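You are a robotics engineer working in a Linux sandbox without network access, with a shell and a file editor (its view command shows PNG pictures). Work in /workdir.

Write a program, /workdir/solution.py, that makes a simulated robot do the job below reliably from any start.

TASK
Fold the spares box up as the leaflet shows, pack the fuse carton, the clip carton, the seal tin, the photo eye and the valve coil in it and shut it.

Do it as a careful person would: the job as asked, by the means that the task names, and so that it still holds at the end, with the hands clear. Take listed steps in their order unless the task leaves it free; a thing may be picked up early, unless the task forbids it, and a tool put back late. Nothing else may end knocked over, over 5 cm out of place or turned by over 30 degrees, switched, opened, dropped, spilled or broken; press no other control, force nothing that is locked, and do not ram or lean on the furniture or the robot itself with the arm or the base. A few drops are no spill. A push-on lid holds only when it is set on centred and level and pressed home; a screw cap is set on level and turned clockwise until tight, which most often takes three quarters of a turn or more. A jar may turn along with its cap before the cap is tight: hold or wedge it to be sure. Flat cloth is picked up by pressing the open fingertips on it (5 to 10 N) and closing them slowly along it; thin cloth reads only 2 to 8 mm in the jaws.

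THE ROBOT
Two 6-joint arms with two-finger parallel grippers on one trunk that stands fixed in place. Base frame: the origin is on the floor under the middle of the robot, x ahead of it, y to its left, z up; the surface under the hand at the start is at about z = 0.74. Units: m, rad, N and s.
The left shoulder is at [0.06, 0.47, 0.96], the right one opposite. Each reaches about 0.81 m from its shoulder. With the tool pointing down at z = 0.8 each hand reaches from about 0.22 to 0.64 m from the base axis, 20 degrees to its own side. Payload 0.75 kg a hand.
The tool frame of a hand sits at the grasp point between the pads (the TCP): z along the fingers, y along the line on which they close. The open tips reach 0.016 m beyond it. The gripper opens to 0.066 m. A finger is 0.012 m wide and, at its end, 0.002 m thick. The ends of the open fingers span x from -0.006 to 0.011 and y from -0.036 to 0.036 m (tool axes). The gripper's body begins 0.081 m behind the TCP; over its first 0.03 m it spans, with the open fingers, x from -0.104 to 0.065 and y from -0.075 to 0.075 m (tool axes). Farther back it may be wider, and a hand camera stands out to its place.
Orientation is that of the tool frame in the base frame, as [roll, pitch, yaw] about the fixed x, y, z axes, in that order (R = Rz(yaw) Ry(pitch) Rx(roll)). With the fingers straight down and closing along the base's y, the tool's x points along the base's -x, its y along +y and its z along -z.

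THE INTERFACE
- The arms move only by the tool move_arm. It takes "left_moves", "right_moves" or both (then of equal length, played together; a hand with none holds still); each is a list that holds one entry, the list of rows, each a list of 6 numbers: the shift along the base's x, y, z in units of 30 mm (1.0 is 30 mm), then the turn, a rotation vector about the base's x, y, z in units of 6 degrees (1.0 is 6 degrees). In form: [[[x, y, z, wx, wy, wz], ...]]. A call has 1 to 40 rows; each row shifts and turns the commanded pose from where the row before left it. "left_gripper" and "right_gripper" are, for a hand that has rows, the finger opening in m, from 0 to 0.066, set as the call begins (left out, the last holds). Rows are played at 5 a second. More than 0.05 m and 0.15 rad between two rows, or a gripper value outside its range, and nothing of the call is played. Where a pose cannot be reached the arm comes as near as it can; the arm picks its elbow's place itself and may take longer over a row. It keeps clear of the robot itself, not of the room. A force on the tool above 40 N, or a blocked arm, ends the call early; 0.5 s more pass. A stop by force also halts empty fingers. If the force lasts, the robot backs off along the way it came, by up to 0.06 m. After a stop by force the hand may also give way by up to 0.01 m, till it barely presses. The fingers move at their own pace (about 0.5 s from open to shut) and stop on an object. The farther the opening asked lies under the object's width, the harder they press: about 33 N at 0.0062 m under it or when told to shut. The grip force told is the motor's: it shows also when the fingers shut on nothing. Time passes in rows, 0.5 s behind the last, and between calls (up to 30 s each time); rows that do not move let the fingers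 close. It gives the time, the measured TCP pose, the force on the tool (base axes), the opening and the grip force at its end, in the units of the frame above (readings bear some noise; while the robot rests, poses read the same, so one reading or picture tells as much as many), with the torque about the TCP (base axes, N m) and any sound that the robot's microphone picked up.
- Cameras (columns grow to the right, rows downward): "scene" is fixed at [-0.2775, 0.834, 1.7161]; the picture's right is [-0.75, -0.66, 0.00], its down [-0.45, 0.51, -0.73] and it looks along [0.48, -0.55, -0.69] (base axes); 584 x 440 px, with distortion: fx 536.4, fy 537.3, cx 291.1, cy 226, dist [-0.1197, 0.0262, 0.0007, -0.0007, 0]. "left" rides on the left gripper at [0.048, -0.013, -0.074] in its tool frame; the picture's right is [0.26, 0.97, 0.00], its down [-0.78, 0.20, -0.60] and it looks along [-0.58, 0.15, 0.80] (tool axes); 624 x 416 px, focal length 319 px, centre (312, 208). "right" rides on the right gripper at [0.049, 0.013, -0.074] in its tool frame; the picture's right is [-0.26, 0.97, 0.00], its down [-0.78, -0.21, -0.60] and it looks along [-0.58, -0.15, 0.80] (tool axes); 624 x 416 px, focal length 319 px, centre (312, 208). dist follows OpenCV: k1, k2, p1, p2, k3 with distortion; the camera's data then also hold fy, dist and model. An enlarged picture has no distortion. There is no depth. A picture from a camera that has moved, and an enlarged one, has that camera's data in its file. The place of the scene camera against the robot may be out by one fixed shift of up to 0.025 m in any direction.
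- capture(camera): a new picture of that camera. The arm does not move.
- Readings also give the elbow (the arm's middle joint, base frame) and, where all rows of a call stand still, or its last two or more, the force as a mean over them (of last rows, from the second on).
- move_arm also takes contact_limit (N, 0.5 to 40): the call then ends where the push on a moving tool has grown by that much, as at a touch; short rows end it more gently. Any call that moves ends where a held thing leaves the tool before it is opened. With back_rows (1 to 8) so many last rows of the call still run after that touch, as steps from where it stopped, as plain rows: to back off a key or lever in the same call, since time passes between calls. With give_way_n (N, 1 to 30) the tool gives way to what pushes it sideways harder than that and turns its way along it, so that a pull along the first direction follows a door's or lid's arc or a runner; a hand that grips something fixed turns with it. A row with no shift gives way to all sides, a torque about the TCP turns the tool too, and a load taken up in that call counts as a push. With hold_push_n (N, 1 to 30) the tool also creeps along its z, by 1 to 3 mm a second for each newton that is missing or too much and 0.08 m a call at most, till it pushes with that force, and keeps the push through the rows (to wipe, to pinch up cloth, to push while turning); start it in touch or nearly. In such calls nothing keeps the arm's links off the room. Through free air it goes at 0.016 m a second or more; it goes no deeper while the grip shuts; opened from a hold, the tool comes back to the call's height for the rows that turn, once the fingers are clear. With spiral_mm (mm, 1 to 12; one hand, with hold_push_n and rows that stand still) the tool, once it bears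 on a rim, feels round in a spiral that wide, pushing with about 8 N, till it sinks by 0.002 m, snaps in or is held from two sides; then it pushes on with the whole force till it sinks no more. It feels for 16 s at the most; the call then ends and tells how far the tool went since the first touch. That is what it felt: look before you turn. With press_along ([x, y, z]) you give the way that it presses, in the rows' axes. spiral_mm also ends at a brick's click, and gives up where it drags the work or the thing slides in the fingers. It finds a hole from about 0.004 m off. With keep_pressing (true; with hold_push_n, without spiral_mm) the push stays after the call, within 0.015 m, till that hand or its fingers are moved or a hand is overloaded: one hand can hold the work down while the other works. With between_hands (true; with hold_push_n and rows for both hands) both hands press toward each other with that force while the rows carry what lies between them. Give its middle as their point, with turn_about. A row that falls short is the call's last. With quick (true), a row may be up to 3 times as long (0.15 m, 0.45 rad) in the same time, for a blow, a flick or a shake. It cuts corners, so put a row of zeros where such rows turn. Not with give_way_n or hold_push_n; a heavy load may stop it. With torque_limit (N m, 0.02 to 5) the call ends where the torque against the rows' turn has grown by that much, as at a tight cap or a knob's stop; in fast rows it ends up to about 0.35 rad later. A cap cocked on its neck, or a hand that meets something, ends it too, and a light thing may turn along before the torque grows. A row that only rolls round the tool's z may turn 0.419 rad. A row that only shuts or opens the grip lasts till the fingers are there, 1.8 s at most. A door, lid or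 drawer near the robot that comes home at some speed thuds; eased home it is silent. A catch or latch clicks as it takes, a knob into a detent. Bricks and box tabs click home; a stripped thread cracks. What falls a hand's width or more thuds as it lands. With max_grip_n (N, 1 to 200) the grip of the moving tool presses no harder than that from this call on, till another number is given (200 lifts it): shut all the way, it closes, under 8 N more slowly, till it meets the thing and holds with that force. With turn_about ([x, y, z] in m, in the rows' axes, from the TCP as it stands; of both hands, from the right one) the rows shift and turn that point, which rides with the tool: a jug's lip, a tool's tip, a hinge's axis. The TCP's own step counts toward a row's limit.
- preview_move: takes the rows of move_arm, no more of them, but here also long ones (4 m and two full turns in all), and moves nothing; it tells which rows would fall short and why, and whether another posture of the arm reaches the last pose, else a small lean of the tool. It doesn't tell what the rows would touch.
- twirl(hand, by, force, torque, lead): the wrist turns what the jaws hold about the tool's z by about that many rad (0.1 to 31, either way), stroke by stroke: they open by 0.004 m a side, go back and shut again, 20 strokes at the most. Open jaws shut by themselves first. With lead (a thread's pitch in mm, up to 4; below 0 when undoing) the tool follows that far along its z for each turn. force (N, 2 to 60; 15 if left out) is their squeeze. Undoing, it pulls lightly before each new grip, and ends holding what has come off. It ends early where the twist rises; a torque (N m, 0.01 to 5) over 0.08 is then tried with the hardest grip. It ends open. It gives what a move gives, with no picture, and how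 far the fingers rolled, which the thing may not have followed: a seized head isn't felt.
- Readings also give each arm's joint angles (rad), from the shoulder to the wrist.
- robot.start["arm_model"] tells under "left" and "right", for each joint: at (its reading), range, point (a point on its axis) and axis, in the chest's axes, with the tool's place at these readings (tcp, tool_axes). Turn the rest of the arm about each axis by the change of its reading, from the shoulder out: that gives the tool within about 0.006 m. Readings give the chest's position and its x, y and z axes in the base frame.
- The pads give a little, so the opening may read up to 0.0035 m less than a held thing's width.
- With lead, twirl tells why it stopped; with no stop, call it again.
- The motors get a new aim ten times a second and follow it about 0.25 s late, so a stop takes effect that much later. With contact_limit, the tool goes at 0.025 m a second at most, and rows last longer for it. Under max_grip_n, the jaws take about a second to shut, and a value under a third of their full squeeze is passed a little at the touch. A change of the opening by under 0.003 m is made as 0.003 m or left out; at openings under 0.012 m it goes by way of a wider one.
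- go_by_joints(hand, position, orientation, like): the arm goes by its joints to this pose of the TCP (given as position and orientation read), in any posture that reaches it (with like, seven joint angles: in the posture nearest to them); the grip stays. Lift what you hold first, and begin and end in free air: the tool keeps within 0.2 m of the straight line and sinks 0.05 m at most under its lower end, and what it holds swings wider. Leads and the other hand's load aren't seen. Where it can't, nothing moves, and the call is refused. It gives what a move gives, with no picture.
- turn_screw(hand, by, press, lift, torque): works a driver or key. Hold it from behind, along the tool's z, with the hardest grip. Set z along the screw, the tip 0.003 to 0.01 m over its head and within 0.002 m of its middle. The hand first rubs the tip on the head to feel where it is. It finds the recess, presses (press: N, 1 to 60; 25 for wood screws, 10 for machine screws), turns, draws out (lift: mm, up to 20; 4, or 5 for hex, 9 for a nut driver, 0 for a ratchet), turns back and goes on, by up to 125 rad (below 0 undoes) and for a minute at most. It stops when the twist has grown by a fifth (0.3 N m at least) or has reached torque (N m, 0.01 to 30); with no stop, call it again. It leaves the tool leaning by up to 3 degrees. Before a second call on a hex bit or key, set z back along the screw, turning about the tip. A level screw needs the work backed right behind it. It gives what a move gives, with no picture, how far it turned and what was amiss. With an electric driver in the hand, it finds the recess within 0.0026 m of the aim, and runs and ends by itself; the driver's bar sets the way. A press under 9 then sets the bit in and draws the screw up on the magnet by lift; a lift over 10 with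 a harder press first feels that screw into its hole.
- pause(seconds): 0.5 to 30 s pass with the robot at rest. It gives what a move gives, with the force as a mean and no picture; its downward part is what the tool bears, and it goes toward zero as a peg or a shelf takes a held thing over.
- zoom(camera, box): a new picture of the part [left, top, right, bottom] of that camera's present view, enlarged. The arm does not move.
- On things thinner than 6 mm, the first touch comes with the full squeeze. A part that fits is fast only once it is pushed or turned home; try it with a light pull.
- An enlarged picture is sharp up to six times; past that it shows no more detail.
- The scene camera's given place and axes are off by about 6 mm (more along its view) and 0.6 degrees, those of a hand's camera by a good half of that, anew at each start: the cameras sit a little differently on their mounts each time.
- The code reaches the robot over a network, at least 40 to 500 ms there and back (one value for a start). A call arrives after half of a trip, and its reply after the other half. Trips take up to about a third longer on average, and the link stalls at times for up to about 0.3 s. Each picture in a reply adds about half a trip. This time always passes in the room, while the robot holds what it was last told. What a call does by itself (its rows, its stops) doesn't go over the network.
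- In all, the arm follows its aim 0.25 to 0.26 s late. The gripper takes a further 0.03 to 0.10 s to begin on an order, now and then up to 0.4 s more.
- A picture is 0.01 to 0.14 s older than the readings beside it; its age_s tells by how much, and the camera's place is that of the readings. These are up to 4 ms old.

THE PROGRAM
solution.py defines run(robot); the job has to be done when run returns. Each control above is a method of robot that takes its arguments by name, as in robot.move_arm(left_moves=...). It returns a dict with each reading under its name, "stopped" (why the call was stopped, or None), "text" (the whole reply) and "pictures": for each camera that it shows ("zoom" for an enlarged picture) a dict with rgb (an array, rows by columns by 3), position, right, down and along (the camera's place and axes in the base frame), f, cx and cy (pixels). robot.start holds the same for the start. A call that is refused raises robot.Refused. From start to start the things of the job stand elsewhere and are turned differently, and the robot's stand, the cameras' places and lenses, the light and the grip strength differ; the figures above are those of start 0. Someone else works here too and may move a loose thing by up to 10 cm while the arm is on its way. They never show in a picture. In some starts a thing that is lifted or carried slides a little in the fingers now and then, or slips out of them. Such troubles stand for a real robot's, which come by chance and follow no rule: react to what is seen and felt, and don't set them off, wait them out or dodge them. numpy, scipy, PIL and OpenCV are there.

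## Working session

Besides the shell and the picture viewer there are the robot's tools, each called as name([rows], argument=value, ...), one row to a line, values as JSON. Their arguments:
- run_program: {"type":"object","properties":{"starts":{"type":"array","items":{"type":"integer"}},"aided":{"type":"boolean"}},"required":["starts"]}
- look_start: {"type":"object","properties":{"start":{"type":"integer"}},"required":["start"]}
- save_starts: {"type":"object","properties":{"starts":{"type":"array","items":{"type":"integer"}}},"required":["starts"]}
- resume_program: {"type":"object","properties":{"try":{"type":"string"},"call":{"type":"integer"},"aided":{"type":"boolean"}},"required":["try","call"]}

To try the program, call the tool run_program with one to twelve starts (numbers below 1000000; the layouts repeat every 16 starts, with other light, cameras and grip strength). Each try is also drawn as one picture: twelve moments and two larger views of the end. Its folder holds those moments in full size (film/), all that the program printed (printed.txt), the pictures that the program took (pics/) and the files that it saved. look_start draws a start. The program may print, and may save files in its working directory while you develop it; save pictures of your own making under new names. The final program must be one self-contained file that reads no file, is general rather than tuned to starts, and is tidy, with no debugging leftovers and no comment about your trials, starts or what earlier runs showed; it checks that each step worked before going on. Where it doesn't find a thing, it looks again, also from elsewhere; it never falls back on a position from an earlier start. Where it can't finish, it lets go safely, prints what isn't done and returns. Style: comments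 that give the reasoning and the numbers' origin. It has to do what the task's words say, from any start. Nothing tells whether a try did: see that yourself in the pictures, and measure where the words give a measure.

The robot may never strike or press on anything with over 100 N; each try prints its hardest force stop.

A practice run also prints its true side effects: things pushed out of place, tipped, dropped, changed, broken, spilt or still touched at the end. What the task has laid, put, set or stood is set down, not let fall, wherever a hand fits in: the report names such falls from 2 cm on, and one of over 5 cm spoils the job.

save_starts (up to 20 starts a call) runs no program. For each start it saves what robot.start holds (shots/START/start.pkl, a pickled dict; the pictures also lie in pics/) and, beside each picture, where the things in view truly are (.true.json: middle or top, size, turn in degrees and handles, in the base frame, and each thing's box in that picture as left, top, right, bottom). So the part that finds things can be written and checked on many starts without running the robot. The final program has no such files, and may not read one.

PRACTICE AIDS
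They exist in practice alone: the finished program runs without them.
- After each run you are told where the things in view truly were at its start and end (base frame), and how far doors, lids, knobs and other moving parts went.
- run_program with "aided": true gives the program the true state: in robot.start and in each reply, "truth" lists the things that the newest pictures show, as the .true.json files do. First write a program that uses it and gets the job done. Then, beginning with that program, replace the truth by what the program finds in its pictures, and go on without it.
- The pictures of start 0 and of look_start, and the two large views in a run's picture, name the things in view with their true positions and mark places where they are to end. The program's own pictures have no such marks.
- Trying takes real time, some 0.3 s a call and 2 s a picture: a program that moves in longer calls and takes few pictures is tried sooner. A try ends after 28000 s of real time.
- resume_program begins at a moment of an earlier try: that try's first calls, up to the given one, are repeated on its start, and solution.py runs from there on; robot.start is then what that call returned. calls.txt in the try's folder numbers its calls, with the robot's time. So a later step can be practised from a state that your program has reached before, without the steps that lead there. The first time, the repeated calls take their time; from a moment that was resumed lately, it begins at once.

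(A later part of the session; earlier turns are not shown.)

```bash
cd /workdir && cat lib/job.py
```

```text
from lib.calib import *
from lib.coll import *
UP=np.array([0,0,1.]); OPEN=0.066
def V(*v): return np.array(v,float)
def sind(a): return np.sin(np.radians(a))
def cosd(a): return np.cos(np.radians(a))
def lifted(T,h): return pose(T[:3,:3],T[:3,3]+[0,0,h])
def shifted(T,d): return pose(T[:3,:3],T[:3,3]+d)
def backed(T,d): return pose(T[:3,:3],T[:3,3]-d*T[:3,2])
def lowest(R): return TIP+[0.005*np.clip(-R[2,0]*8,-1,1),0,0]
def posture(a,T):
    """wrist's distance from the shoulder, its bend and the forearm's roll (degrees)"""
    d=T[:3,3]-0.2*T[:3,2]-a.chain.pt[1]; r=np.linalg.norm(d); u=d/r; n=unit(UP-u*u[2])
    k=min(1,(r*r+0.3**2-0.306**2)/(0.6*r)); f=u*k-n*np.sqrt(1-k*k); down=-n*k-u*np.sqrt(1-k*k); z=T[:3,2]
    return r,np.degrees(np.arccos(f@z)),np.degrees(np.arctan2(np.cross(down,f)@z,down@z))
def ease(a,T):
    r,bend,roll=posture(a,T); return min((0.585-r)*1000,bend-14,(85-abs(roll))/2)
def gap(T,w,X): return min(g.min(initial=99) for g in hand_gaps(T,w,X).values())
class Job:
    def __init__(s,rig,b):
        s.rig=rig; s.b=np.array(b); s.ang={n:0.0 for n in HINGES}; s.m=1 if np.cos(b[2])>0 else -1
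        s.lidarm,s.frontarm=(rig.L,rig.R)[::s.m]; s.holding={}
    @property
    def B(s): return box_pose(*s.b)
    def other(s,a): return s.rig.L if a is s.rig.R else s.rig.R
    def own(s,a): return V(0,1 if a is s.lidarm else -1,0)
    def lr(s,n,u): return n+('L' if u*s.m<0 else 'R')
    def vec(s,v): return s.B[:3,:3]@(np.array(v,float)*[s.m,1,1])
    def pt(s,p): return s.B[:3,3]+s.vec(p)/1000
    def local(s,P): return apply(inv(s.B),P)*[s.m,1,1]*1000
    def hand(s,tip,z,c,w=0.0,cam=None):
        """tool pose with one fingertip at tip (mm); the other finger lies w along c"""
        c=unit(s.vec(c)); z=s.vec(z); z=unit(z-(z@c)*c); x=np.cross(c,z)
        sg=1 if x@(s.vec(cam) if cam is not None else -z*[1,1,0])>0 else -1
        R=np.stack([sg*x,sg*c,z],1)
        return pose(R,s.pt(tip)+c*w/2-R@lowest(R))
    def leaning(s,a,tip,z,c,w,cam,along,least=0,reach=0.565):
        """the same, leant toward `along` about the closing line as far as the arm's reach asks"""
        f=lambda l:s.hand(tip,unit(z)*cosd(l)-along*sind(l),c,w,cam)
        ls=np.arange(least,46,5); r=np.array([posture(a,f(l))[0] for l in ls])
        return f(np.interp(-reach,-r,ls))
    def tips(s,a):
        T=a.fk(); return [s.local(apply(T,TIP+[0.005*np.clip(-T[2,0]*8,-1,1),sg*a.width/2,0])).round(1) for sg in (1,-1)]
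    def cloud(s,ang=None,skip=()):
        F=panel_frames({**s.ang,**(ang or {})}); return np.vstack([apply(s.B@F[n],X) for n,X in FILL.items() if n not in skip])
    def way_out(s,a,q,high,back):
        """joint path from q up to the height high and then toward the arm's own side; the wrist's joints stay as they are"""
        p=a.fk(q)[:3,3]; rise=max(0,high-p[2]); n=int(rise/0.025)+1; side=V(0,a.side*back*np.clip((0.25-a.side*p[1])/0.15,0,1),0); path=[]
        for d in [UP*rise*((k+1)/n)**1.4 for k in range(n)]+[UP*rise+side*t for t in (0.5,1)]:
            q=a.carry(q,p+d); path.append(q)
        return path
    def leave(s,a,high=0.86,back=0.08):
        s.holding.pop(a,None); return s.way_out(a,a.aim,high,back)
    def enter(s,a,T,high=0.86,back=0.08):
        q=a.solve(T)
        if q is None: raise Fail('%s arm cannot reach %s'%(a.name,T[:3,3].round(3)))
        return s.way_out(a,q,high,back)[::-1]+[q]
    def travel(s,a,T,w=None,high=0.86):
        """to T by way of a height that clears the box, and from the arm's own side"""
        up=s.leave(a,high); down=s.enter(a,T,high); k=int(np.abs(down[0]-up[-1]).max()/0.14)+1
        path=[up[-1]+(down[0]-up[-1])*(i+1)/k for i in range(k)]+down[1:]
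        if w is not None and abs(w-a.width)>0.003: s.rig.play({a:up},takeup=False)
        else: path=up+path
        return s.rig.play({a:path},None if w is None else {a:w},takeup=False)
    def park(s,a): s.travel(a,a.fk(park_q(a)))
    def clear(s,a):
        if a.fk(a.aim)[2,3]<0.855: s.rig.play({a:s.leave(a,back=0.12)},takeup=False)
    def holder_pose(s,a,spots,others,panel='base',sweeps=()):
        """where and how a hand best presses a panel down while the other hand goes through the poses `others`"""
        X=np.vstack([hand_points(T,w) for T,w in others]+[s.cloud(g,[panel]) for g in [{},*sweeps]]); X=X[X[:,2]>TABLE+0.008]; best=(-99,None)
        for p in spots:
            P=s.pt([*p,3]); az=np.arctan2(*(P-a.chain.pt[1])[1::-1]); near=X[np.linalg.norm(X-P,axis=1)<0.3][::2]
            for tilt in (8,16,24,32,40,48):
                for da in (0,-0.5,0.5):
                    h=V(np.cos(az+da),np.sin(az+da),0); z=h*sind(tilt)-UP*cosd(tilt)
                    for roll in (0,-1,1,-2,2):
                        R=tool(z,np.cross(UP,h))@rotv([0,0,roll]); T=pose(R,P-R@lowest(R)); e=ease(a,T)-abs(roll)*0.5
                        if e>best[0]:
                            H=hand_points(T,0); e=min(e,(H[:256,2].min()-TABLE)*1000,gap(T,0,near)-5)
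                            if e>best[0]: best=(e,T)
        print('  holder margin %.0f'%best[0],s.local(apply(best[1],TIP)).round(),np.round(posture(a,best[1]),2))
        return best[1]
    def hold(s,a,T,force=18):
        s.travel(a,lifted(T,0.012),0.0); s.rig.settle([a],0.003); a.touch=TIP
        s.rig.play({a:s.rig.line(a,lifted(T,0.001),0.005)+[a.ik(lifted(T,0.001))]},push={a:[[0,0,0],[0,0,-force/2],[0,0,-force]]}); s.holding[a]=T; s.rep('.hold',a)
    def slide(s,a,x,y):
        """the holding hand takes the box along"""
        T=a.fk(a.aim); d=V(x-s.b[0],y-s.b[1],0); F=V(0,0,-12)+4*unit(d); T0=a.fk()
        s.rig.play({a:s.rig.line(a,shifted(T,d),0.012)},push={a:F}); s.rig.play({a:[a.aim]},push={a:V(0,0,-12)}); s.b[:2]+=(a.fk()-T0)[:2,3]; s.rep('slid',a)
    def press_pose(s,a,P):
        """shut fingertips at P, the hand leaning toward its shoulder as far as the reach asks"""
        h=unit((P-a.chain.pt[1])*[1,1,0])
        def f(tilt):
            R=tool(h*sind(tilt)-UP*cosd(tilt),np.cross(UP,h)); return pose(R,P-R@lowest(R))
        tilts=np.arange(5,61,5); return f(np.interp(-0.53,[-posture(a,f(t))[0] for t in tilts],tilts))
    def square(s,x,y,spots):
        """both hands press the blank and turn it square to the robot"""
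        rig=s.rig; b0=s.b.copy(); b1=V(x,y*s.m,np.pi*np.round(b0[2]/np.pi)); arms=(s.frontarm,s.lidarm)
        def at(t,h):
            s.b=b0+(b1-b0)*t; out={a:s.press_pose(a,s.pt([*p,h])) for a,p in zip(arms,spots)}; s.b=b0.copy(); return out
        for a in arms: s.hold(a,at(0,3)[a],10)
        n=int(max(np.linalg.norm(at(1,3)[a][:3,3]-at(0,3)[a][:3,3]) for a in arms)/0.008)+2; steps=[at((k+1)/n,4) for k in range(n)]
        rig.play({a:rig.track(a,[T[a] for T in steps]) for a in arms},push={a:-11*UP+3*unit(steps[-1][a][:3,3]-steps[0][a][:3,3]) for a in arms})
        s.b=b1; rig.play({a:s.leave(a) for a in arms},takeup=False); s.see(); s.rep('square',a)
    def place(s,p,x,y,a=None,spots=((0,0),)):
        """bring the box's point p to (x, y); y counts toward the lid"""
        d=V(x,y*s.m)-s.pt([*p,0])[:2]
        if np.abs(d).max()<0.008: return
        if not s.holding:
            s.clear(s.other(a)); s.hold(a,s.holder_pose(a,spots,[(s.other(a).fk(),OPEN)]))
        s.slide(next(iter(s.holding)),*(s.b[:2]+d)); s.see()
    def pinch_pose(s,a,inner,out,along,phi,w,cam=None):
        o=V(*out,0); d=V(*along,0)
        return s.leaning(a,inner,o*sind(phi)-UP*cosd(phi),o*cosd(phi)+UP*sind(phi),w,d if cam is None else cam,d)
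    def pinch(s,a,edge,out,along,length,gap=5,turn=36,cam=None,press=22,squeeze=10,push=4,tilt=-0.2):
        """lift the flat panel whose free edge passes through edge"""
        rig=s.rig; o=V(*out,0); e=V(*edge,0); w=min(OPEN,(length+13)/1000)
        T=lambda phi,inner,w:s.pinch_pose(a,inner,out,along,phi,w,cam)
        flat=-np.degrees(0.003/w)+tilt; P=e+o*(gap-w*1000)+UP*3.5; F=lambda press:{a:-press*UP-push*s.vec(o)}
        if np.linalg.norm(s.local(a.fk()[:3,3])-P)>60: s.travel(a,T(flat,P+UP*8,w),w)
        else: rig.go({a:T(flat,P+UP*8,w)},grip={a:w})
        rig.settle([a],0.001); a.touch=TIP
        rig.play({a:rig.line(a,T(flat,P,w),0.004)+[a.ik(T(flat,P,w))]},push={a:np.outer([0,0.35,0.7,1],-5*UP)})
        P=P-o*(gap+2); rig.play({a:rig.line(a,T(flat,P,w),0.004)},push=F(5)); s.rep('.meet',a)
        rig.play({a:[a.aim]*2},push={a:[F(0.6*press)[a],F(press)[a]]},takeup=False)
        rig.play({a:[a.aim]},{a:w-0.02},push=F(press),takeup=False,max_grip_n=squeeze); s.rep('.grip',a)
        g=a.width; P=P+o*(w-g)*500; inset=g*1000+2-length; a.touch=apply(inv(T(flat,P,g)),s.pt(P)); log=[]; steps=int(turn/4.5)
        for th in np.linspace(0,turn,steps+1)[1:]:
            x,z=inset+length*cosd(th),length*sind(th); phi=flat+np.degrees(np.arctan2(z,x)); goal=T(phi,P,np.hypot(x,z)/1000-0.002)
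            rig.play({a:rig.track(a,[goal])},push=F(press+6),max_grip_n=squeeze+min(4,th/4)); log.append(round(a.width*1000))
            press-=max(0,rig.last.get(a.name+'_force',[0]*3)[2]-27)
            if a.width<g-0.012: break
            if len(log) in (steps//2,steps-2,steps): rig.pause(2.5)
        caught=len(log)>steps-3
        s.rep('turn %s'%log,a)
        rig.play({a:rig.track(a,[lifted(goal,h) for h in (0.001,0.003)])},learn=False,takeup=False)
        rig.play({a:rig.track(a,[T(p*phi,P+UP*h,w) for p,h in ((1,6),(1,8),(0.7,10),(0.4,12),(0,14))])},{a:w},max_grip_n=200); s.rep('.open',a)
        return caught
    def sweep_pose(s,a,hinge,out,along,length,th,off=0,tilt=8,cam=None):
        o=V(*out,0); d=V(*along,0); r=o*cosd(th)+UP*sind(th); n=UP*cosd(th)-o*sind(th); e=V(*hinge,1.5)+r*length-1.5*n
        tip=e+12*(-o*sind(tilt+6)-UP*cosd(tilt+6) if th<90-tilt-6 else -r); tip[2]=max(tip[2],2.5)
        return s.leaning(a,tip+o*off,-o*sind(tilt)-UP*cosd(tilt),-o*cosd(tilt)+UP*sind(tilt),OPEN,d if cam is None else cam,d,5)
    def fold(s,a,name,hinge,out,along,length,end,rest,spots,panel='base',force=4,wait=6,cam=None):
        """pinch a flat panel up and fold it over to the angle end"""
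        rig=s.rig; o=V(*out,0); b=s.other(a); edge=V(*hinge)+V(*out)*length; span=min(OPEN,(length+12)/1000)
        T=lambda th,off=0:s.sweep_pose(a,hinge,out,along,length,th,off,cam=cam)
        poses=[T(t) for t in np.linspace(15,end,4)]+[s.pinch_pose(a,V(*hinge,3)-12*o,out,along,29,span,cam)]
        s.hold(b,s.holder_pose(b,spots,[(p,OPEN) for p in poses],panel,[{name:end},{name:90}]))
        for press,squeeze,tilt in ((22,10,0),(24,12,-0.6),(24,12,0.6),(24,14,0)):
            if s.ang[name]<5: s.see({name:12*s.pinch(a,edge,out,along,length,cam=cam,press=press,squeeze=squeeze,tilt=tilt)})
        if s.ang[name]<5: raise Fail('no lift')
        f=lambda th:s.vec(force*(UP*cosd(th)-o*sind(th))-4*o*max(0,1-th/60))
        for _ in range(3):
            start=s.ang[name]
            if np.linalg.norm(a.fk()[:3,3]-T(start)[:3,3])>0.06: s.travel(a,T(start,6),OPEN)
            rig.go({a:T(start,4)},grip={a:OPEN},tol=0.002); s.rep('.under',a)
            ths=np.linspace(start,end,int((end-start)/7)+2); a.touch=apply(inv(T(90)),s.pt(V(*hinge,length-12)))
            rig.play({a:rig.track(a,[T(t) for t in ths])},push={a:[f(t) for t in ths]}); s.rep('over',a)
            rig.pause(wait)
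            rig.play({a:rig.track(a,[T(t) for t in np.linspace(end,end*0.45,7)])},learn=False); s.rep('eased',a); s.see({name:end*0.57})
            if s.ang[name]>rest: return
            end+=min(6,(rest+3-s.ang[name])/0.6)
    def side(s,u):
        s.place((150*u,-55),0.25 if u<0 else 0.51,-0.09,s.lidarm,[(0,50)]); s.clear(s.lidarm)
        s.fold(s.frontarm,s.lr('side',u),(96.4*u,-55),(u,0),(0,-1),53.6,151,84,[(x*u,y) for x in (-10,15,40) for y in (45,62)]); s.clear(s.frontarm)
    def grasp(s,p,z,x):
        """tool pose with the shut fingertips at p, pointing along z, the camera toward x"""
        z=unit(s.vec(z)); x=s.vec(x); x=unit(x-(x@z)*z); R=np.stack([x,np.cross(z,x),z],1)
        return pose(R,s.pt(p)-R@TIP)
    def ear_pose(s,u,v,flip,th,side,height=28,rho=46):
        o=V(u,0,0); up=o*cosd(side)+UP*sind(side); r=V(0,v,0)*cosd(th)+(UP*cosd(side)-o*sind(side))*sind(th)
        return s.grasp(V(96.4*u,78.2*v,1.5)+up*height+r*rho,-up,r*flip)
    def ears(s,v,to=152):
        rig=s.rig; a=s.lidarm if v>0 else s.frontarm; b=s.other(a)
        s.place((0,78*v),0.36,0.13*v,b,[(0,-40*v)]); s.clear(a)
        flip={u:min((1,-1),key=lambda f:abs(a.solve(s.ear_pose(u,v,f,to/2,80))[5])-0.1*f) for u in (-1,1)}
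        s.hold(b,s.holder_pose(b,[(x,y*v) for x in (-25,0,25) for y in (-65,-45,-25)],[(s.ear_pose(u,v,flip[u],t,82),0.03) for u in (-1,1) for t in (0,50,100,to)]))
        for u in (-1,1):
            n=s.lr('bear' if v>0 else 'fear',u); side=s.ang[s.lr('side',u)]; a0=max(0,s.ang[n]); T=lambda *p:s.ear_pose(u,v,flip[u],*p)
            s.travel(a,T(a0,side,62),0.04); rig.go({a:T(a0,side)},tol=0.002)
            rig.play({a:[a.aim]},{a:0.0},takeup=False,max_grip_n=15); s.rep('.ear',a)
            rig.play({a:rig.track(a,[T(t,np.interp(t,[a0,a0+20],[side,89])) for t in np.linspace(a0,to,22)])}); rig.settle([a],0.002,2); s.rep('round',a)
            rig.pause(7)
            rig.play({a:rig.track(a,[T(t,89) for t in np.linspace(to,to*0.6,9)])}); s.rep('.back',a)
            rig.play({a:[a.aim]+rig.line(a,T(to*0.6,89,62))},{a:0.02},max_grip_n=200); s.rep('off',a); s.see({n:to*0.59})
    def front(s):
        rig=s.rig; a=s.frontarm; b=s.lidarm; o=V(0,-1,0); d=V(-1,0,0); H=V(0,-81.6,1.5); ray=lambda t:o*cosd(t)+UP*sind(t)
        s.place((0,0),0.37,-0.02,b,[(0,40)]); s.clear(a)
        def raise_pose(al,be,off=0):
            top=H+53.1*ray(al); e=top+56.5*ray(al+be); th=al+be
            tip=e-1.5*ray(th+90)-12*(ray(104) if th<76 else ray(th)); tip[2]=max(tip[2],2.5)
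            return s.leaning(a,tip+o*off,-ray(82),-ray(-8),OPEN,d,d)
        def roll_pose(y,z,tau,w): return s.leaning(a,H+V(0,y,z-1.5),-ray(90-tau),ray(180-tau),w/1000,d,d)
        roll=[(-2,42,60,52),(-2,42,40,48),(-2,42,20,44),(-2,40,0,41),(-2,30,0,36),(-2,22,0,28),(-2,18,0,20),(-2,16,0,12)]
        s.hold(b,s.holder_pose(b,[(x,y) for x in (-15,0,15) for y in (20,35,50)],[(raise_pose(90,30),OPEN)]+[(roll_pose(*p),p[3]/1000) for p in roll[2:5]]+[(s.pinch_pose(a,V(0,-129,3),(0,-1),(-1,0),42,OPEN),OPEN)]))
        for press,squeeze,tilt in ((22,10,0),(24,12,-0.6),(24,12,0.6),(24,14,0)):
            if s.ang['top']+s.ang['inner']+2*s.ang['front']<5: s.see({'top':8*s.pinch(a,(0,-192.8),(0,-1),(-1,0),55,turn=50,press=press,squeeze=squeeze,tilt=tilt)})
        be=s.ang['top']+s.ang['inner']; al=s.ang['front']
        rig.go({a:raise_pose(al,be,6)},grip={a:OPEN},tol=0.002); s.rep('.under',a)
        als=np.linspace(al,92,19); a.touch=TIP
        rig.play({a:rig.track(a,[raise_pose(t,np.interp(t,[al,al+15,92],[be,be+15,40])) for t in als])},push={a:[s.vec(2*ray(t+110)-3*o*max(0,1-t/40)) for t in als]}); s.rep('up',a); s.film()
        rig.pause(4)
        rig.play({a:rig.track(a,[raise_pose(t,b,h) for t,b,h in ((85,35,0),(75,30,0),(65,25,0),(55,20,0),(50,20,8))])},learn=False); s.rep('eased',a); s.see({'front':50}); s.ck('front1')
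        s.travel(a,roll_pose(-95,34,60,52),0.052,high=0.87); s.rep('before',a); s.film()
        rig.go({a:roll_pose(*roll[0])},0.01); s.rep('in',a); s.film()
        for p in roll[1:]:
            r=rig.go({a:roll_pose(*p)},0.008,{a:p[3]/1000}); s.rep('roll',a)
            if r['stopped']: break
        s.film()
        r=rig.play({a:[a.aim]},{a:0.0},takeup=False); s.rep('squeeze',a); print([(k,v) for k,v in r.items() if k[:4] not in ('left','righ','ches','text','trut','pict')])
        rig.play({a:[a.aim]},{a:0.025},takeup=False); s.rep('.open',a); s.clear(a); s.film(); s.see()
```

```bash
cd /workdir && cat lib/kin.py lib/arm.py lib/boxm.py lib/coll.py
```

```text
import numpy as np
from scipy.spatial.transform import Rotation as Rot
JOINTS=[0,1,3,4,5,6]
def rotv(v):
    v=np.asarray(v,float); a=np.sqrt(v@v)
    if a<1e-12: return np.eye(3)
    x,y,z=v/a; K=np.array([[0,-z,y],[z,0,-x],[-y,x,0]])
    return np.eye(3)+np.sin(a)*K+(1-np.cos(a))*K@K
def logr(R): return Rot.from_matrix(R).as_rotvec()
def unit(v): v=np.asarray(v,float); return v/np.linalg.norm(v)
def pose(R,p):
    T=np.eye(4);T[:3,:3]=R;T[:3,3]=p;return T
def inv(T): return pose(T[:3,:3].T,-T[:3,:3].T@T[:3,3])
def apply(T,X): return np.asarray(X)@T[:3,:3].T+T[:3,3]
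def read_pose(r,h): return pose(Rot.from_euler('xyz',r[h+'_orientation']).as_matrix(),r[h+'_position'])
def read_q(r,h): return np.array(r[h+'_joint angles'])[JOINTS]
class Chain:
    def __init__(s,start,h):
        m=start['arm_model'][h]; c=np.array([0,0,start['chest position'][2]])
        s.at=np.array(m['at'])[JOINTS]; s.lim=np.array(m['range'])[JOINTS]
        s.pt=np.array(m['point'])[JOINTS]+c; ax=np.array(m['axis'])[JOINTS]; s.ax=ax/np.linalg.norm(ax,axis=1)[:,None]
        s.T0=pose(Rot.from_matrix(np.array(m['tool_axes']).T).as_matrix(),np.array(m['tcp'])+c)
    def fk(s,q,full=False):
        R=np.eye(3);p=np.zeros(3);P=[];A=[]
        for j in range(6):
            P.append(R@s.pt[j]+p);A.append(R@s.ax[j])
            Rj=rotv(s.ax[j]*(q[j]-s.at[j])); p=p+R@(s.pt[j]-Rj@s.pt[j]); R=R@Rj
        T=pose(R,p)@s.T0
        return (T,np.array(P),np.array(A)) if full else T
    def jac(s,q):
        T,P,A=s.fk(q,True); return T,np.vstack([np.cross(A,T[:3,3]-P).T,A.T])
    def ik(s,T,q,it=40):
        q=np.array(q,float)
        for _ in range(it):
            F,J=s.jac(q); e=np.r_[T[:3,3]-F[:3,3],logr(T[:3,:3]@F[:3,:3].T)]
            if np.abs(e).max()<2e-5: return q,True
            d=np.linalg.solve(J.T@J+1e-5*np.eye(6),J.T@e); d*=min(1,0.4/np.abs(d).max())
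            q=np.clip(q+d,s.lim[:,0],s.lim[:,1])
        return q,False
def tool(z,y):
    z=unit(z); y=np.asarray(y,float); y=unit(y-(y@z)*z); return np.stack([np.cross(y,z),y,z],1)
def row(A,B): return list(np.r_[(B[:3,3]-A[:3,3])/0.03,np.degrees(logr(B[:3,:3]@A[:3,:3].T))/6])
from lib.boxm import *
def step(v): return pose(rotv(v[3:]),v[:3])
def between(A,B,t): return pose(rotv(t*logr(B[:3,:3]@A[:3,:3].T))@A[:3,:3],A[:3,3]+t*(B[:3,3]-A[:3,3]))
class Fail(Exception): pass
BAND=np.array([0.0028,0.0125,0.0075,0.004,0.0055,0.003])
STIFF=np.array([62,285,240,90,125,10.])
TIP=np.array([0.003,0,0.016])
class Arm:
    load=np.zeros(6); touch=TIP
    def __init__(s,start,name):
        s.name=name; s.side=1 if name=='left' else -1
        s.chain=Chain(start,name); s.q=read_q(start,name); s.aim=s.q.copy()
        s.cmd=pose(tool([0,0,-1],[0,1,0]),start[name+'_position']); s.qc=s.chain.ik(s.cmd,s.q)[0]
        s.bias=s.qc-s.q; s.way=np.zeros(6); s.band=BAND.copy()
        s.cal=np.zeros(18); s.width=start[name+'_gripper_width']
        s.mount=inv(read_pose(start,name))@cam_pose(start['pictures'][name])
    def fk(s,q=None,cal=None):
        cal=s.cal if cal is None else cal
        return s.stand(cal)@s.chain.fk((s.q if q is None else q)+cal[:6])
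    def stand(s,cal):
        c=s.chain.pt[1]; R=rotv(cal[9:12]); return pose(R,c-R@c+cal[6:9])
    def cam(s,q=None,cal=None):
        cal=s.cal if cal is None else cal
        return s.fk(q,cal)@s.mount@step(cal[12:])
    def ik(s,T,seed=None):
        q,ok=s.chain.ik(inv(s.stand(s.cal))@T,(s.aim if seed is None else seed)+s.cal[:6])
        return q-s.cal[:6] if ok else None
    def carry(s,q,p):
        """the first three joints alone bring the TCP to p"""
        q=q.copy()
        for _ in range(6):
            J=s.chain.jac(q+s.cal[:6])[1][:3,:3]; q[:3]+=np.linalg.solve(J.T@J+1e-4*np.eye(3),J.T@(p-s.fk(q)[:3,3]))
        return q
    def strain(s,q,f):
        T,J=s.chain.jac(q); r=T[:3,:3]@s.touch
        return J.T@np.r_[f,np.cross(r,f)]/STIFF
    def solve(s,T):
        """closed-form style seed: elbow up, wrist bent down"""
        c=s.chain; w=T[:3,3]-0.2*T[:3,2]; d=w-c.pt[1]; r=np.linalg.norm(d)
        if r>0.6: return None
        q=np.array([-s.side*np.arctan2(d[1],d[0]),0.4,1.4,0,1.0,0]); 
        F=s.fk(q); q[5]=np.clip(-s.side*np.arctan2(F[:3,1]@T[:3,0]*-1+F[:3,0]@T[:3,1]*1,F[:3,0]@T[:3,0]+F[:3,1]@T[:3,1])*-1,-2.9,2.9)
        best=None
        for q6 in (q[5],-q[5],0):
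            q[5]=q6; a=s.ik(T,q)
            if a is not None and abs(a[3])<1.6: return a
            best=a if best is None else best
        return best
class Rig:
    def __init__(s,robot):
        s.robot=robot; s.L=Arm(robot.start,'left'); s.R=Arm(robot.start,'right'); s.arms=[s.L,s.R]; s.last=robot.start
    def play(s,paths,grip=None,learn=True,takeup=True,push=None,**kw):
        """paths: {arm: list of joint readings to pass, one per row}; push: {arm: force or list of forces at the tip}"""
        n=max(len(p) for p in paths.values()); rows={}; q0={}
        for a,path in paths.items():
            path=list(path)+[path[-1]]*(n-len(path)); q0[a]=a.q.copy(); out=[]
            F=np.atleast_2d((push or {}).get(a,np.zeros(3))); load=a.load; free=a.qc-load
            at=a.aim.copy() if load.any() else a.q.copy()
            for k,q in enumerate(path):
                far=np.abs(q-at)>0.0011; way=np.where(far,np.sign(q-at),a.way)
                if k==0 and takeup: out.append(np.where(far,at+a.bias+way*a.band,free)+load)
                a.way=way; at=np.where(far,q,at); f=F[min(k,len(F)-1)]
                load=a.strain(q,f) if f.any() else np.zeros(6)
                free=np.where(far,q+a.bias+way*a.band,free); out.append(free+load)
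            a.load=load; a.qc=free+load; a.aim=np.array(path[-1]); rows[a]=[]
            for qc in out:
                T=a.chain.fk(qc)
                m=int(max(np.linalg.norm(T[:3,3]-a.cmd[:3,3])/0.048,np.linalg.norm(logr(T[:3,:3]@a.cmd[:3,:3].T))/0.145))+1
                rows[a].append((row(a.cmd,T),m)); a.cmd=T
        flat={a:[] for a in rows}
        for k in range(len(next(iter(rows.values())))):
            m=max(rows[a][k][1] for a in rows)
            for a in rows: flat[a]+=[[float(x/m) for x in rows[a][k][0]]]*m
        n=len(next(iter(flat.values())))
        for k in range(0,n,40):
            args={a.name+'_moves':[flat[a][k:k+40]] for a in flat}
            for a,w in (grip or {}).items(): args[a.name+'_gripper']=float(w)
            r=s.note(s.robot.move_arm(**args,**kw))
            if r['stopped']:
                print('STOPPED',r['stopped'])
                for a in paths: s.resync(a)
                for a in s.arms:
                    if a not in paths:
                        T=a.cmd; a.cmd=a.chain.fk(a.q); r2=s.note(s.robot.move_arm(**{a.name+'_moves':[[[float(x/3) for x in row(a.cmd,T)]]*3]})); a.cmd=T
                        print('  idle',r.get(a.name+'_force'),r2.get(a.name+'_force'))
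                return r
        for a in paths:
            if learn and not a.load.any():
                lag=a.qc-a.q; moved=(a.q-q0[a])*a.way>0.001
                a.bias=np.where(moved,a.bias+0.7*(lag-a.way*a.band-a.bias),np.clip(a.bias,lag-a.band,lag+a.band))
        return r
    def resync(s,a):
        a.qc=a.q.copy(); a.cmd=a.chain.fk(a.qc); a.aim=a.q.copy(); a.way[:]=0; a.load=np.zeros(6)
    def note(s,r):
        s.last=r
        for a in s.arms:
            if a.name+'_joint angles' in r: a.q=read_q(r,a.name); a.width=r[a.name+'_gripper_width']
        return r
    def swing(s,goals,grip=None,pace=0.09):
        n=max(int(np.abs(q-a.aim).max()/pace)+1 for a,q in goals.items())
        t=np.arange(1,n+2)/(n+1); t=t+0.5*(t*t*(3-2*t)-t)
        return s.play({a:[a.aim+(q-a.aim)*u for u in t] for a,q in goals.items()},grip,takeup=False)
    def track(s,a,poses,q=None):
        q=a.aim if q is None else q; out=[]
        for T in poses:
            q=a.ik(T,q)
            if q is None: raise Fail('%s arm cannot reach %s'%(a.name,T[:3,3].round(3)))
            out.append(q)
        return out
    def line(s,a,T,pace=0.015,turn=0.1):
        A=a.fk(a.aim); n=int(max(np.linalg.norm(T[:3,3]-A[:3,3])/pace,np.linalg.norm(logr(T[:3,:3]@A[:3,:3].T))/turn))+1
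        return s.track(a,[between(A,T,(k+1)/n) for k in range(n)])
    def go(s,goals,pace=0.015,grip=None,tol=None,learn=True,**kw):
        r=s.play({a:s.line(a,T,pace) for a,T in goals.items()},grip,learn,**kw)
        if tol: r=s.settle(list(goals),tol) or r
        return r
    def miss(s,a): return a.fk()[:3,3]-a.fk(a.aim)[:3,3]
    def settle(s,arms,tol=0.0015,tries=3):
        r=None
        for _ in range(tries):
            off=[a for a in arms if np.linalg.norm(s.miss(a))>tol]
            if not off: break
            r=s.play({a:[a.aim] for a in off},takeup=False)
        return r
    def pause(s,t): return s.note(s.robot.pause(seconds=t))
    def picture(s,a):
        r=s.robot.capture(camera=a.name); p=dict(r['pictures'][a.name]); p['q']=a.q.copy(); p['arm']=a; s.truth=r.get('truth'); return p
import numpy as np, cv2
from lib.kin import *
TABLE=0.74; HALF_T=0.0015
def _mm(p): return np.array(p,float)/1000
def _sym(half): return half+[(-x,y) for x,y in half[::-1]]
# name: (parent, point on hinge, hinge axis, outline)
PANELS={
 'base':(None,(0,0),(1,0),_sym([(96.4,-81.6),(96.4,81.6)])),
 'front':('base',(0,-81.6),(-1,0),_sym([(98,-134.7),(98,-81.6)])),
 'top':('front',(0,-134.7),(-1,0),_sym([(94.2,-141.5),(94.2,-134.7)])),
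 'inner':('top',(0,-141.5),(-1,0),_sym([(36,-192.8),(37.5,-195.8),(69.5,-195.8),(71,-192.8),(91.3,-192.8),(94.2,-141.5)])),
 'back':('base',(0,81.6),(1,0),_sym([(96.6,81.6),(96.6,134.5)])),
 'lid':('back',(0,134.5),(1,0),_sym([(92,134.5),(92,287.6)])),
 'flap':('lid',(0,287.6),(1,0),_sym([(87,287.6),(75.6,332)])),
}
for _s,_n in((1,'R'),(-1,'L')):
    _f=lambda P:[(_s*x,y) for x,y in P][::_s]
    PANELS['side'+_n]=('base',(_s*96.4,0),(0,-_s),_f([(96.4,-78.2),(150,-78.2),(150,78.2),(96.4,78.2)]))
    PANELS['fear'+_n]=('side'+_n,(0,-78.2),(-1,0),_f([(99.5,-138.2),(138,-138.2),(148,-118),(148,-78.2),(99.5,-78.2)]))
    PANELS['bear'+_n]=('side'+_n,(0,78.2),(1,0),_f([(99.5,78.2),(148,78.2),(148,118),(138,138.2),(99.5,138.2)]))
    PANELS['wing'+_n]=('lid',(_s*92,0),(0,-_s),_f([(92,139),(96,140.5),(110,147),(125,165),(137,189.7),(137,263),(92,279.5)]))
HINGES=[n for n in PANELS if n!='base']
def panel_frames(ang):
    F={'base':np.eye(4)}
    for n in HINGES:
        par,pt,ax,_=PANELS[n]; p=np.r_[_mm(pt),HALF_T]; R=rotv(np.r_[ax,0]*np.radians(ang.get(n,0)))
        F[n]=F[par]@pose(R,p-R@p)
    return F
def box_pose(x,y,yaw,z=TABLE): return pose(rotv([0,0,yaw]),[x,y,z])
def cam_pose(p): return pose(Rot.from_matrix(np.stack([p['right'],p['down'],p['along']],1)).as_matrix(),p['position'])
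def project(p,Xc):
    x=Xc[...,0]/Xc[...,2];y=Xc[...,1]/Xc[...,2]
    if 'dist' in p:
        k1,k2,p1,p2,k3=p['dist'];r=np.minimum(x*x+y*y,1.5);g=1+r*(k1+r*(k2+r*k3))
        x,y=x*g+2*p1*x*y+p2*(r+2*x*x),y*g+p1*(r+2*y*y)+2*p2*x*y
    return np.stack([p['f']*x+p['cx']-0.5,p.get('fy',p['f'])*y+p['cy']-0.5],-1)
def draw(p,Tcb,ang={},col=(0,255,0),im=None,S=1):
    im=cv2.resize(p['rgb'],None,fx=S,fy=S,interpolation=cv2.INTER_CUBIC) if im is None else im
    F=panel_frames(ang)
    for n,(_,_,_,o) in PANELS.items():
        X=apply(Tcb@F[n],np.c_[_mm(o),np.full(len(o),2*HALF_T)])
        for a,b in zip(X,np.roll(X,-1,0)):
            L=a+(b-a)*np.linspace(0,1,12)[:,None]; L=L[L[:,2]>0.02]
            if len(L)>1: cv2.polylines(im,[np.round(((project(p,L)+.5)*S-.5)*8).astype(np.int32)],False,col,1,cv2.LINE_AA,3)
    return im
def sheet(ims,cols,fn,scale=1):
    h=max(i.shape[0] for i in ims);w=max(i.shape[1] for i in ims)
    W=np.zeros((h*-(-len(ims)//cols),w*cols,3),np.uint8)
    for k,i in enumerate(ims): W[k//cols*h:k//cols*h+i.shape[0],k%cols*w:k%cols*w+i.shape[1]]=i
    if scale!=1: W=cv2.resize(W,None,fx=scale,fy=scale,interpolation=cv2.INTER_AREA)
    cv2.imwrite(fn,W[...,::-1])
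from lib.arm import *
def block(lo,hi): return [(-np.eye(3)[k],-lo[k]) for k in range(3)]+[(np.eye(3)[k],hi[k]) for k in range(3)]
def finger(sg,w):
    P=block([-28,-99,-78],[28,99,16])
    for n,p in (([0,-1,-0.105],[0,w/2,16]),([0,1,0.51],[0,w/2+1.5,16]),([0,1,0],[0,w/2+26,0]),([1,0,0.33],[8,0,16]),([-1,0,0.42],[-2,0,16])):
        n=unit(n); P.append((n*[1,sg,1],n@p))
    return P
BODY={'rail':block([-30,-75,-111],[30,75,-76]),'cam':block([30,-32,-105],[65,32,-66]),'block':block([-110,-28,-140],[-30,28,-90]),'motor':block([-35,-38,-225],[35,38,-100])}
def hand_gaps(T,w,X):
    """clearance (mm) of points X from each part of a hand at T with opening w (m)"""
    P=apply(inv(T),X)*1000; out={}
    for k,planes in {**BODY,'f+':finger(1,w*1000),'f-':finger(-1,w*1000)}.items():
        out[k]=(P@np.array([n for n,_ in planes]).T-np.array([d for _,d in planes])).max(1)
    return out
def hand_points(T,w):
    P=[]
    for k,b in BODY.items():
        g=[np.linspace(-b[i][1],b[i+3][1],4) for i in range(3)]; P+=list(np.stack(np.meshgrid(*g),-1).reshape(-1,3))
    for sg in (1,-1):
        for z in np.linspace(16,-75,8):
            d=16-z
            P+=[[x,sg*(w*500+y),z] for x in (max(-28,-2-.42*d),min(28,8+.33*d)) for y in (.105*d,min(26,1.5+.51*d))]
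    return apply(T,np.array(P)/1000)
def _fill(o,step=6):
    o=np.array(o,float); P=[a+(b-a)*t for a,b in zip(o,np.roll(o,-1,0)) for t in np.arange(0,1,step/2/np.linalg.norm(b-a))]
    lo,hi=o.min(0),o.max(0)
    P+=[(x,y) for x in np.arange(lo[0],hi[0],step) for y in np.arange(lo[1],hi[1],step) if cv2.pointPolygonTest(o.astype(np.float32),(x,y),False)>0]
    return np.c_[np.array(P),np.full(len(P),1.5)]/1000
FILL={n:_fill(v[3]) for n,v in PANELS.items()}
def box_gaps(T,w,B,ang):
    F=panel_frames(ang); out={}
    for n,X in FILL.items():
        g=hand_gaps(T,w,apply(B@F[n],X)); k=min(g,key=lambda k:g[k].min()); out[n]=(round(g[k].min()-1.5,1),k)
    return out
```

```bash
cd /workdir && cat lib/dev.py lib/calib.py lib/fit0.py dev/fake.py dev/show.py dev/p.sh solution.py
```

```text
import pickle,os,json
from lib.job import *
np.set_printoptions(linewidth=200,suppress=True,legacy='1.25')
class Counter:
    """counts calls so that a checkpoint can be resumed"""
    def __init__(s,robot,n=0): s._r=robot; s.n=n; s.start=robot.start; s.Refused=robot.Refused
    def __getattr__(s,k):
        f=getattr(s._r,k)
        def g(**kw): s.n+=1; return f(**kw)
        return g
def checkpoint(rig,name,**state):
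    rb=rig.robot; rig.robot=None; last=rig.last; rig.last={k:v for k,v in last.items() if k!='pictures'}
    pickle.dump((rig,state,rb.n),open(f'{name}.ckpt','wb')); rig.robot=rb
    print('CKPT',os.path.basename(os.getcwd()),name,'call',rb.n,'t',last.get('clock'))
def restore(robot,run,name):
    rig,state,n=pickle.load(open(f'/workdir/runs/{run}/{name}.ckpt','rb')); rig.robot=Counter(robot,n)
    if type(robot).__name__=='Fake': robot.adopt(rig)
    return rig,state
def tr(r): return {t['name'].replace('spares box ','').replace('spares box','base'):t for t in r.get('truth',[])}
LONG={'left side':'sideL','right side':'sideR','left front ear':'fearL','right front ear':'fearR','left back ear':'bearL','right back ear':'bearR','front wall':'front','wall top':'top','inner wall':'inner','back wall':'back','lid':'lid','left lid wing':'wingL','right lid wing':'wingR','lid flap':'flap'}
def snap(rig,cam='scene'): return rig.note(rig.robot.capture(camera=cam))
def zoom_at(rig,P,size=0.22,pic=None):
    p=pic or pickle.load(open('/workdir/shots/%s/start.pkl'%START,'rb'))['pictures']['scene']
    c=apply(inv(cam_pose(p)),P); u,v=project(p,c); h=size*p['f']/c[2]
    return rig.robot.zoom(camera='scene',box=[int(max(0,u-h)),int(max(0,v-h*.75)),int(min(583,u+h)),int(min(439,v+h*.75))])
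START=os.path.basename(os.getcwd()).split('start')[-1].split('_')[0]
class DevJob(Job):
    gauge=np.array([0.0009,0.0026,0.0]); shown={}
    verbose=False
    def rep(s,n,a):
        if n[0]=='.' and not s.verbose: return
        r=s.rig.last; t=tr(r); now={v:round(t[k]['now']) for k,v in LONG.items() if k in t}
        if 'base' in t: now['B']=(*(np.array(t['base']['centre'])*1000).round().astype(int).tolist(),int(t['base']['yaw']),t['base']['tilt'])
        ch=' '.join('%s=%s'%(k,v) for k,v in now.items() if s.shown.get(k,0)!=v); s.shown={**s.shown,**now}
        p=s.tips(a); p=p[0] if a.width<0.003 else np.r_[p[0],p[1]]
        print(n,a.name[0],p.round().astype(int).tolist(),'w%.0f/%.0f'%(a.width*1000,r.get(a.name+'_grip_force',0)),np.round(r.get(a.name+'_force',0)).astype(int).tolist(),ch,*[v for k,v in r.items() if 'sound' in k or 'hear' in k])
    def see(s,expect={},shot=True):
        s.ang.update(expect)
        if shot: snap(s.rig)
        t=tr(s.rig.last)
        for k,v in LONG.items():
            if k in t: s.ang[v]=t[k]['now']
        F=panel_frames(s.ang); A=[];Bs=[]
        for k,v in LONG.items():
            if k in t:
                par,pt,ax,o=PANELS[v]; o=np.array(o); p=np.array(pt,float); i=0 if ax[0] else 1; p[i]=(o[:,i].min()+o[:,i].max())/2
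                if v[:4]=='wing' or 'ear' in v: continue
                A.append(apply(F[par],np.r_[p,1.5]/1000)[:2]); Bs.append(t[k]['pivot'][:2])
        if len(A)>1:
            A=np.array(A);Bs=np.array(Bs); a=A-A.mean(0); b=Bs-Bs.mean(0)
            y=np.arctan2((a[:,0]*b[:,1]-a[:,1]*b[:,0]).sum(),(a*b).sum()); s.b=np.r_[Bs.mean(0)-rotv([0,0,y])[:2,:2]@A.mean(0),y]+s.gauge
    def film(s,P=(0,0,30),size=0.2): zoom_at(s.rig,s.pt(P),size); snap(s.rig) if 0 else None
    def ck(s,name): checkpoint(s.rig,name,job=s)
def resume(robot,run,name):
    rig,st=restore(robot,run,name); return st['job'],rig
def begin(robot):
    if type(robot).__name__=='Fake':
        rig=Rig(Counter(robot)); robot.adopt(rig)
    else: rig=Rig(Counter(robot))
    b0=json.load(open('/workdir/dev/start_poses.json'))[int(START)%16][:3]
    if type(robot).__name__=='Fake': rig.swing({a:park_q(a) for a in rig.arms}); return DevJob(rig,b0),rig
    j=DevJob(rig,calibrate(rig,b0)); j.gauge=np.zeros(3); b=j.b.copy(); j.see(); g=b-j.b; g[2]=(g[2]+np.pi)%(2*np.pi)-np.pi; j.gauge=g; j.b=b; print('gauge',(g*1000).round(1)); j.ck('cal'); return j,rig
from lib.fit0 import *
from lib.arm import *
from scipy.optimize import least_squares
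PRIOR=np.r_[[0.012,0.012,0.012,0.05,0.05,0.012],[0.007]*3,[0.008]*3,[0.003]*3,[0.007]*3]
def view_candidates(a,B,rng,n=120):
    out=[]
    for _ in range(4000):
        look=apply(B,[rng.uniform(-0.09,0.09),rng.uniform(-0.14,0.26),0])
        az=np.arctan2(look[1]-a.side*0.47,look[0]-0.06)+rng.uniform(-1.5,1.5); t=rng.uniform(0,0.75); ya=rng.uniform(-np.pi,np.pi)
        R=tool([np.sin(t)*np.cos(az),np.sin(t)*np.sin(az),-np.cos(t)],[np.cos(ya),np.sin(ya),0]); C=pose(R,[0,0,0])@a.mount
        if C[2,2]>-0.65: continue
        p=look-C[:3,2]*rng.uniform(0.22,0.34)-C[:3,3]; T=pose(R,p)
        if p[2]<0.84 or not 0.27<p[0]<B[0,3]+0.05: continue
        q=a.solve(T)
        if q is None or q[2]<0.55 or q[4]<0.35 or abs(q[5])>2.4 or abs(q[3])>1.3: continue
        out.append(q)
        if len(out)==n: break
    return out
def cal_jac(a,q,f):
    T=f(q,a.cal); J=[]
    for k in range(18):
        D=inv(T)@f(q,a.cal+np.eye(18)[k]*1e-5); J.append(np.r_[D[:3,3],logr(D[:3,:3])]/1e-5)
    return np.array(J).T
def choose_views(a,B,n):
    cand=view_candidates(a,B,np.random.default_rng(0),70)
    Js=[cal_jac(a,q,a.cam)/np.array([0.0015]*3+[0.004]*3)[:,None] for q in cand]
    H=np.diag(PRIOR**-2.); pick=[]
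    for _ in range(n):
        k=max((k for k in range(len(cand)) if k not in pick),key=lambda k:np.linalg.slogdet(H+Js[k].T@Js[k])[1]); pick.append(k); H=H+Js[k].T@Js[k]
    return sorted([cand[k] for k in pick],key=lambda q:q[5])
def bundle(rig,views,b,b0):
    def res(x):
        r=[x[:18]/PRIOR,x[18:36]/PRIOR,(x[36:]-b0)/[0.012,0.012,0.03]]; B=box_pose(*x[36:])
        for v in views:
            a=v['arm']; D=inv(B@inv(v['Tcb']))@a.cam(v['q'],x[:18] if a is rig.L else x[18:36])
            r.append(v['W']@np.r_[D[:3,3],logr(D[:3,:3])])
        return np.concatenate(r)
    x=least_squares(res,np.r_[rig.L.cal,rig.R.cal,b],loss='soft_l1',f_scale=2,x_scale=np.r_[PRIOR,PRIOR,0.01,0.01,0.03]).x
    rig.L.cal,rig.R.cal=x[:18],x[18:36]
    return x[36:],np.linalg.norm(res(x)[39:].reshape(-1,6),axis=1)
def measure_view(p,B):
    a=p['arm']; Tcb,i=fit_cam(p,inv(a.cam(p['q']))@B)
    f=lambda v:((project(p,apply(inv(step(v))@Tcb,i['X']))-i['uv'])*i['n']).sum(1)
    good=np.abs(i['r'])<0.7
    if good.sum()<35 or good.mean()<0.7: return None
    J=np.stack([(f(np.eye(6)[k]*1e-5)-f(np.zeros(6)))/1e-5 for k in range(6)],1)[good]
    cov=np.linalg.inv(J.T@J*8/len(J)/0.25**2+1e-3*np.eye(6))+np.diag([0.0005]*3+[0.0015]*3)**2
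    return dict(arm=a,q=p['q'],Tcb=Tcb,W=np.linalg.cholesky(np.linalg.inv(cov)).T,n=good.sum())
def park_q(a): return a.solve(pose(tool([0,0,-1],[0,1,0]),[0.34,0.42*a.side,0.98]))
def calibrate(rig,b0,n=8):
    b=np.array(b0); views=[]
    rig.swing({a:park_q(a) for a in rig.arms},{a:0.0 for a in rig.arms})
    for a in rig.arms:
        for q in choose_views(a,box_pose(*b),n):
            rig.swing({a:q},pace=0.12); rig.play({a:[q]},takeup=False)
            v=measure_view(rig.picture(a),box_pose(*b))
            if v: views.append(v); b,e=bundle(rig,views,b,b0)
        rig.swing({a:park_q(a)},pace=0.12)
    print('calib',len(views),[v['n'] for v in views],e.round(1)); print(b.round(4)); print((rig.L.cal*1000).round(1)); print((rig.R.cal*1000).round(1))
    return b
from lib.boxm import *
from scipy.ndimage import map_coordinates
def _samples(step=0.005):
    P=[];N=[];names=[]
    polys={n:_mm(v[3]) for n,v in PANELS.items()}
    for n,o in polys.items():
        for a,b in zip(o,np.roll(o,-1,0)):
            L=np.linalg.norm(b-a)
            if L<0.008: continue
            k=max(1,int((L-0.004)/step)); t=(0.002+(np.arange(k)+.5)/k*(L-0.004))/L; nn=np.array([(b-a)[1],-(b-a)[0]])/L
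            for p in a+(b-a)*t[:,None]:
                if any(cv2.pointPolygonTest((q*1000).astype(np.float32),tuple((p+nn*d)*1000),False)>=0 for m,q in polys.items() for d in (0.001,0.005)): continue
                P.append(p);N.append(nn)
    return np.array(P),np.array(N)
from lib.boxm import _mm
SP,SN=_samples()
def feats(p):
    im=cv2.GaussianBlur(p['rgb'].astype(np.float32),(0,0),0.7)
    return im[...,0]-im[...,2],im.mean(2),(im[...,0]-im[...,2])/(im.sum(2)+20)
def match(p,F,Tcb,rng):
    c=inv(Tcb)[:3,3]; z=np.where(((c[:2]-SP)*SN).sum(1)>0,0.0,0.003)
    X=np.c_[SP,z]; Xc=apply(Tcb,X); uv=project(p,Xc)
    t=project(p,apply(Tcb,X+np.c_[-SN[:,1],SN[:,0],0*z]*1e-3))-uv; n=np.c_[t[:,1],-t[:,0]]; n/=np.linalg.norm(n,axis=1)[:,None]
    o=project(p,apply(Tcb,X+np.c_[SN,0*z]*1e-3))-uv; n*=np.sign((n*o).sum(1))[:,None]
    H,W=F[0].shape; ok=(Xc[:,2]>0.03)&(uv[:,0]>3)&(uv[:,1]>3)&(uv[:,0]<W-4)&(uv[:,1]<H-4)
    X,uv,n=X[ok],uv[ok],n[ok]
    s=np.arange(-rng-6,rng+6.1,1.0); G=uv[:,None]+n[:,None]*s[None,:,None]
    rb,lum,ch=[map_coordinates(f,[G[...,1],G[...,0]],order=1,mode='nearest') for f in F]
    card=ch>0.12; ref=np.median(lum[card]) if card.any() else 100
    card&=lum>0.35*ref; tab=(ch<0.06)&(lum>0.5*ref)
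    K=len(s); idx=np.arange(6,K-6)
    good=card[:,idx-4]&card[:,idx-6]&tab[:,idx+4]&tab[:,idx+6]
    g=(rb[:,idx-1]-rb[:,idx+1])*good; b=np.argmax(g*(1-0.3*np.abs(s[idx])/rng),1); i=np.arange(len(b)); val=g[i,b]>6
    k=idx[b]; hi=ch[i,k-4];lo=ch[i,k+4]
    w=np.stack([np.clip((ch[i,k+d]-lo)/(hi-lo+1e-6),0,1) for d in range(-3,4)],1).sum(1)
    off=s[k]-3.5+w
    return X[val],(uv+n*off[:,None])[val],n[val],ok.sum()
def step(v): return pose(rotv(v[3:]),v[:3])
def fit_cam(p,Tcb,prior=(0.015,0.06)):
    from scipy.optimize import least_squares
    F=feats(p); v=np.zeros(6)
    for rng,sc in [(40,8),(25,4),(12,2),(6,1),(4,0.7)]:
        X,uv,n,tot=match(p,F,step(v)@Tcb,rng)
        f=lambda v:np.r_[((project(p,apply(step(v)@Tcb,X))-uv)*n).sum(1)/sc,v[:3]/prior[0],v[3:]/prior[1]]
        R=least_squares(f,v,loss='cauchy'); v=R.x
    r=f(v)[:-6]*sc; cov=np.linalg.inv(R.jac.T@R.jac)
    return step(v)@Tcb,dict(X=X,uv=uv,n=n,r=r,tot=tot,sd=np.sqrt(np.diag(cov)))
"""kinematic dry run of solution.py: python dev/fake.py [start]"""
import sys,os,runpy,time; sys.path.insert(0,'/workdir'); S=sys.argv[1] if len(sys.argv)>1 else '2'
os.makedirs('/tmp/fake_start'+S,exist_ok=True); os.chdir('/tmp/fake_start'+S)
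from lib.dev import *
class Fake:
    Refused=ValueError
    def __init__(s): s.start=pickle.load(open(f'/workdir/shots/{S}/start.pkl','rb')); s.t=0; s.n=0
    def adopt(s,rig): s.rig=rig; rig.last={k:v for k,v in rig.last.items() if k!='truth'}; s.w={a.name:a.width for a in rig.arms}
    def reply(s):
        r={'stopped':None,'text':'','clock':round(s.t,1),'pictures':s.start['pictures']}; s.n+=1
        for a in s.rig.arms:
            r[a.name+'_joint angles']=np.insert(a.aim,2,0); r[a.name+'_gripper_width']=s.w[a.name]
        return r
    def move_arm(s,**k):
        for a in s.rig.arms:
            if a.name+'_gripper' in k: s.w[a.name]=k[a.name+'_gripper']+(0.012 if k.get('max_grip_n',200)<20 else 0)
            if a.name+'_moves' in k:
                n=len(k[a.name+'_moves'][0]); r,b,ro=posture(a,a.fk(a.aim))
                if b<16 or r>0.585 or abs(a.aim[3])>1.5 or abs(a.aim[5])>3.0: print('  !! posture',a.name,np.round([r,b,ro],2),a.aim.round(2))
        L,R=s.rig.arms; g=gap(L.fk(L.aim),s.w['left'],hand_points(R.fk(R.aim),s.w['right']))
        if g<5: print('  !! hands %.0f'%g)
        s.t+=0.2*n+0.6; return s.reply()
    def pause(s,seconds): s.t+=seconds; return s.reply()
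    def capture(s,**k): return s.reply()
    zoom=capture
sys.tracebacklimit=-2; import traceback; sys.excepthook=lambda t,e,tb:print('Err',repr(e),[(f.name,f.lineno) for f in traceback.extract_tb(tb,99)[1:]])
t=time.time(); f=Fake(); runpy.run_path('/workdir/solution.py')['run'](f); print('sim %.0f s, %d calls, cpu %.1f s'%(f.t,f.n,time.time()-t))
import sys,glob; sys.path.insert(0,'/workdir')
from lib.boxm import *
# usage: show.py [run] [pattern] [cols] [scale] [slice]
a=sys.argv[1:]+[None]*5
run=sorted(glob.glob('/workdir/runs/%s*'%(a[0] if a[0] and a[0]!='-' else '')))[-1]
fs=sorted(glob.glob(run+'/'+(a[1] or 'pics/*zoom.png')))
if a[4]: fs=eval('fs[%s]'%a[4]) if ':' in a[4] else [fs[int(i)] for i in a[4].split(',')]
ims=[cv2.imread(f)[...,::-1].copy() for f in fs]
for f,i in zip(fs,ims):
    i[:]=(255*(i/255.)**0.8).astype(np.uint8); cv2.putText(i,f.split('/')[-1][:-4],(4,16),0,0.55,(255,0,255),2)
sheet(ims,int(a[2] or 3),'/tmp/a.png',float(a[3] or 0.8)); print(run,len(fs))
cat $(ls -d /workdir/runs/* | tail -1)/printed.txt | head -${1:-100}
import sys; sys.path.insert(0,'/workdir')
from lib.dev import *
def run(robot):
    j,rig=begin(robot)
    j.square(0.40,-0.035,[(0,-110),(0,110)])
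    j.side(-1); j.side(1); j.ck('sides')
```

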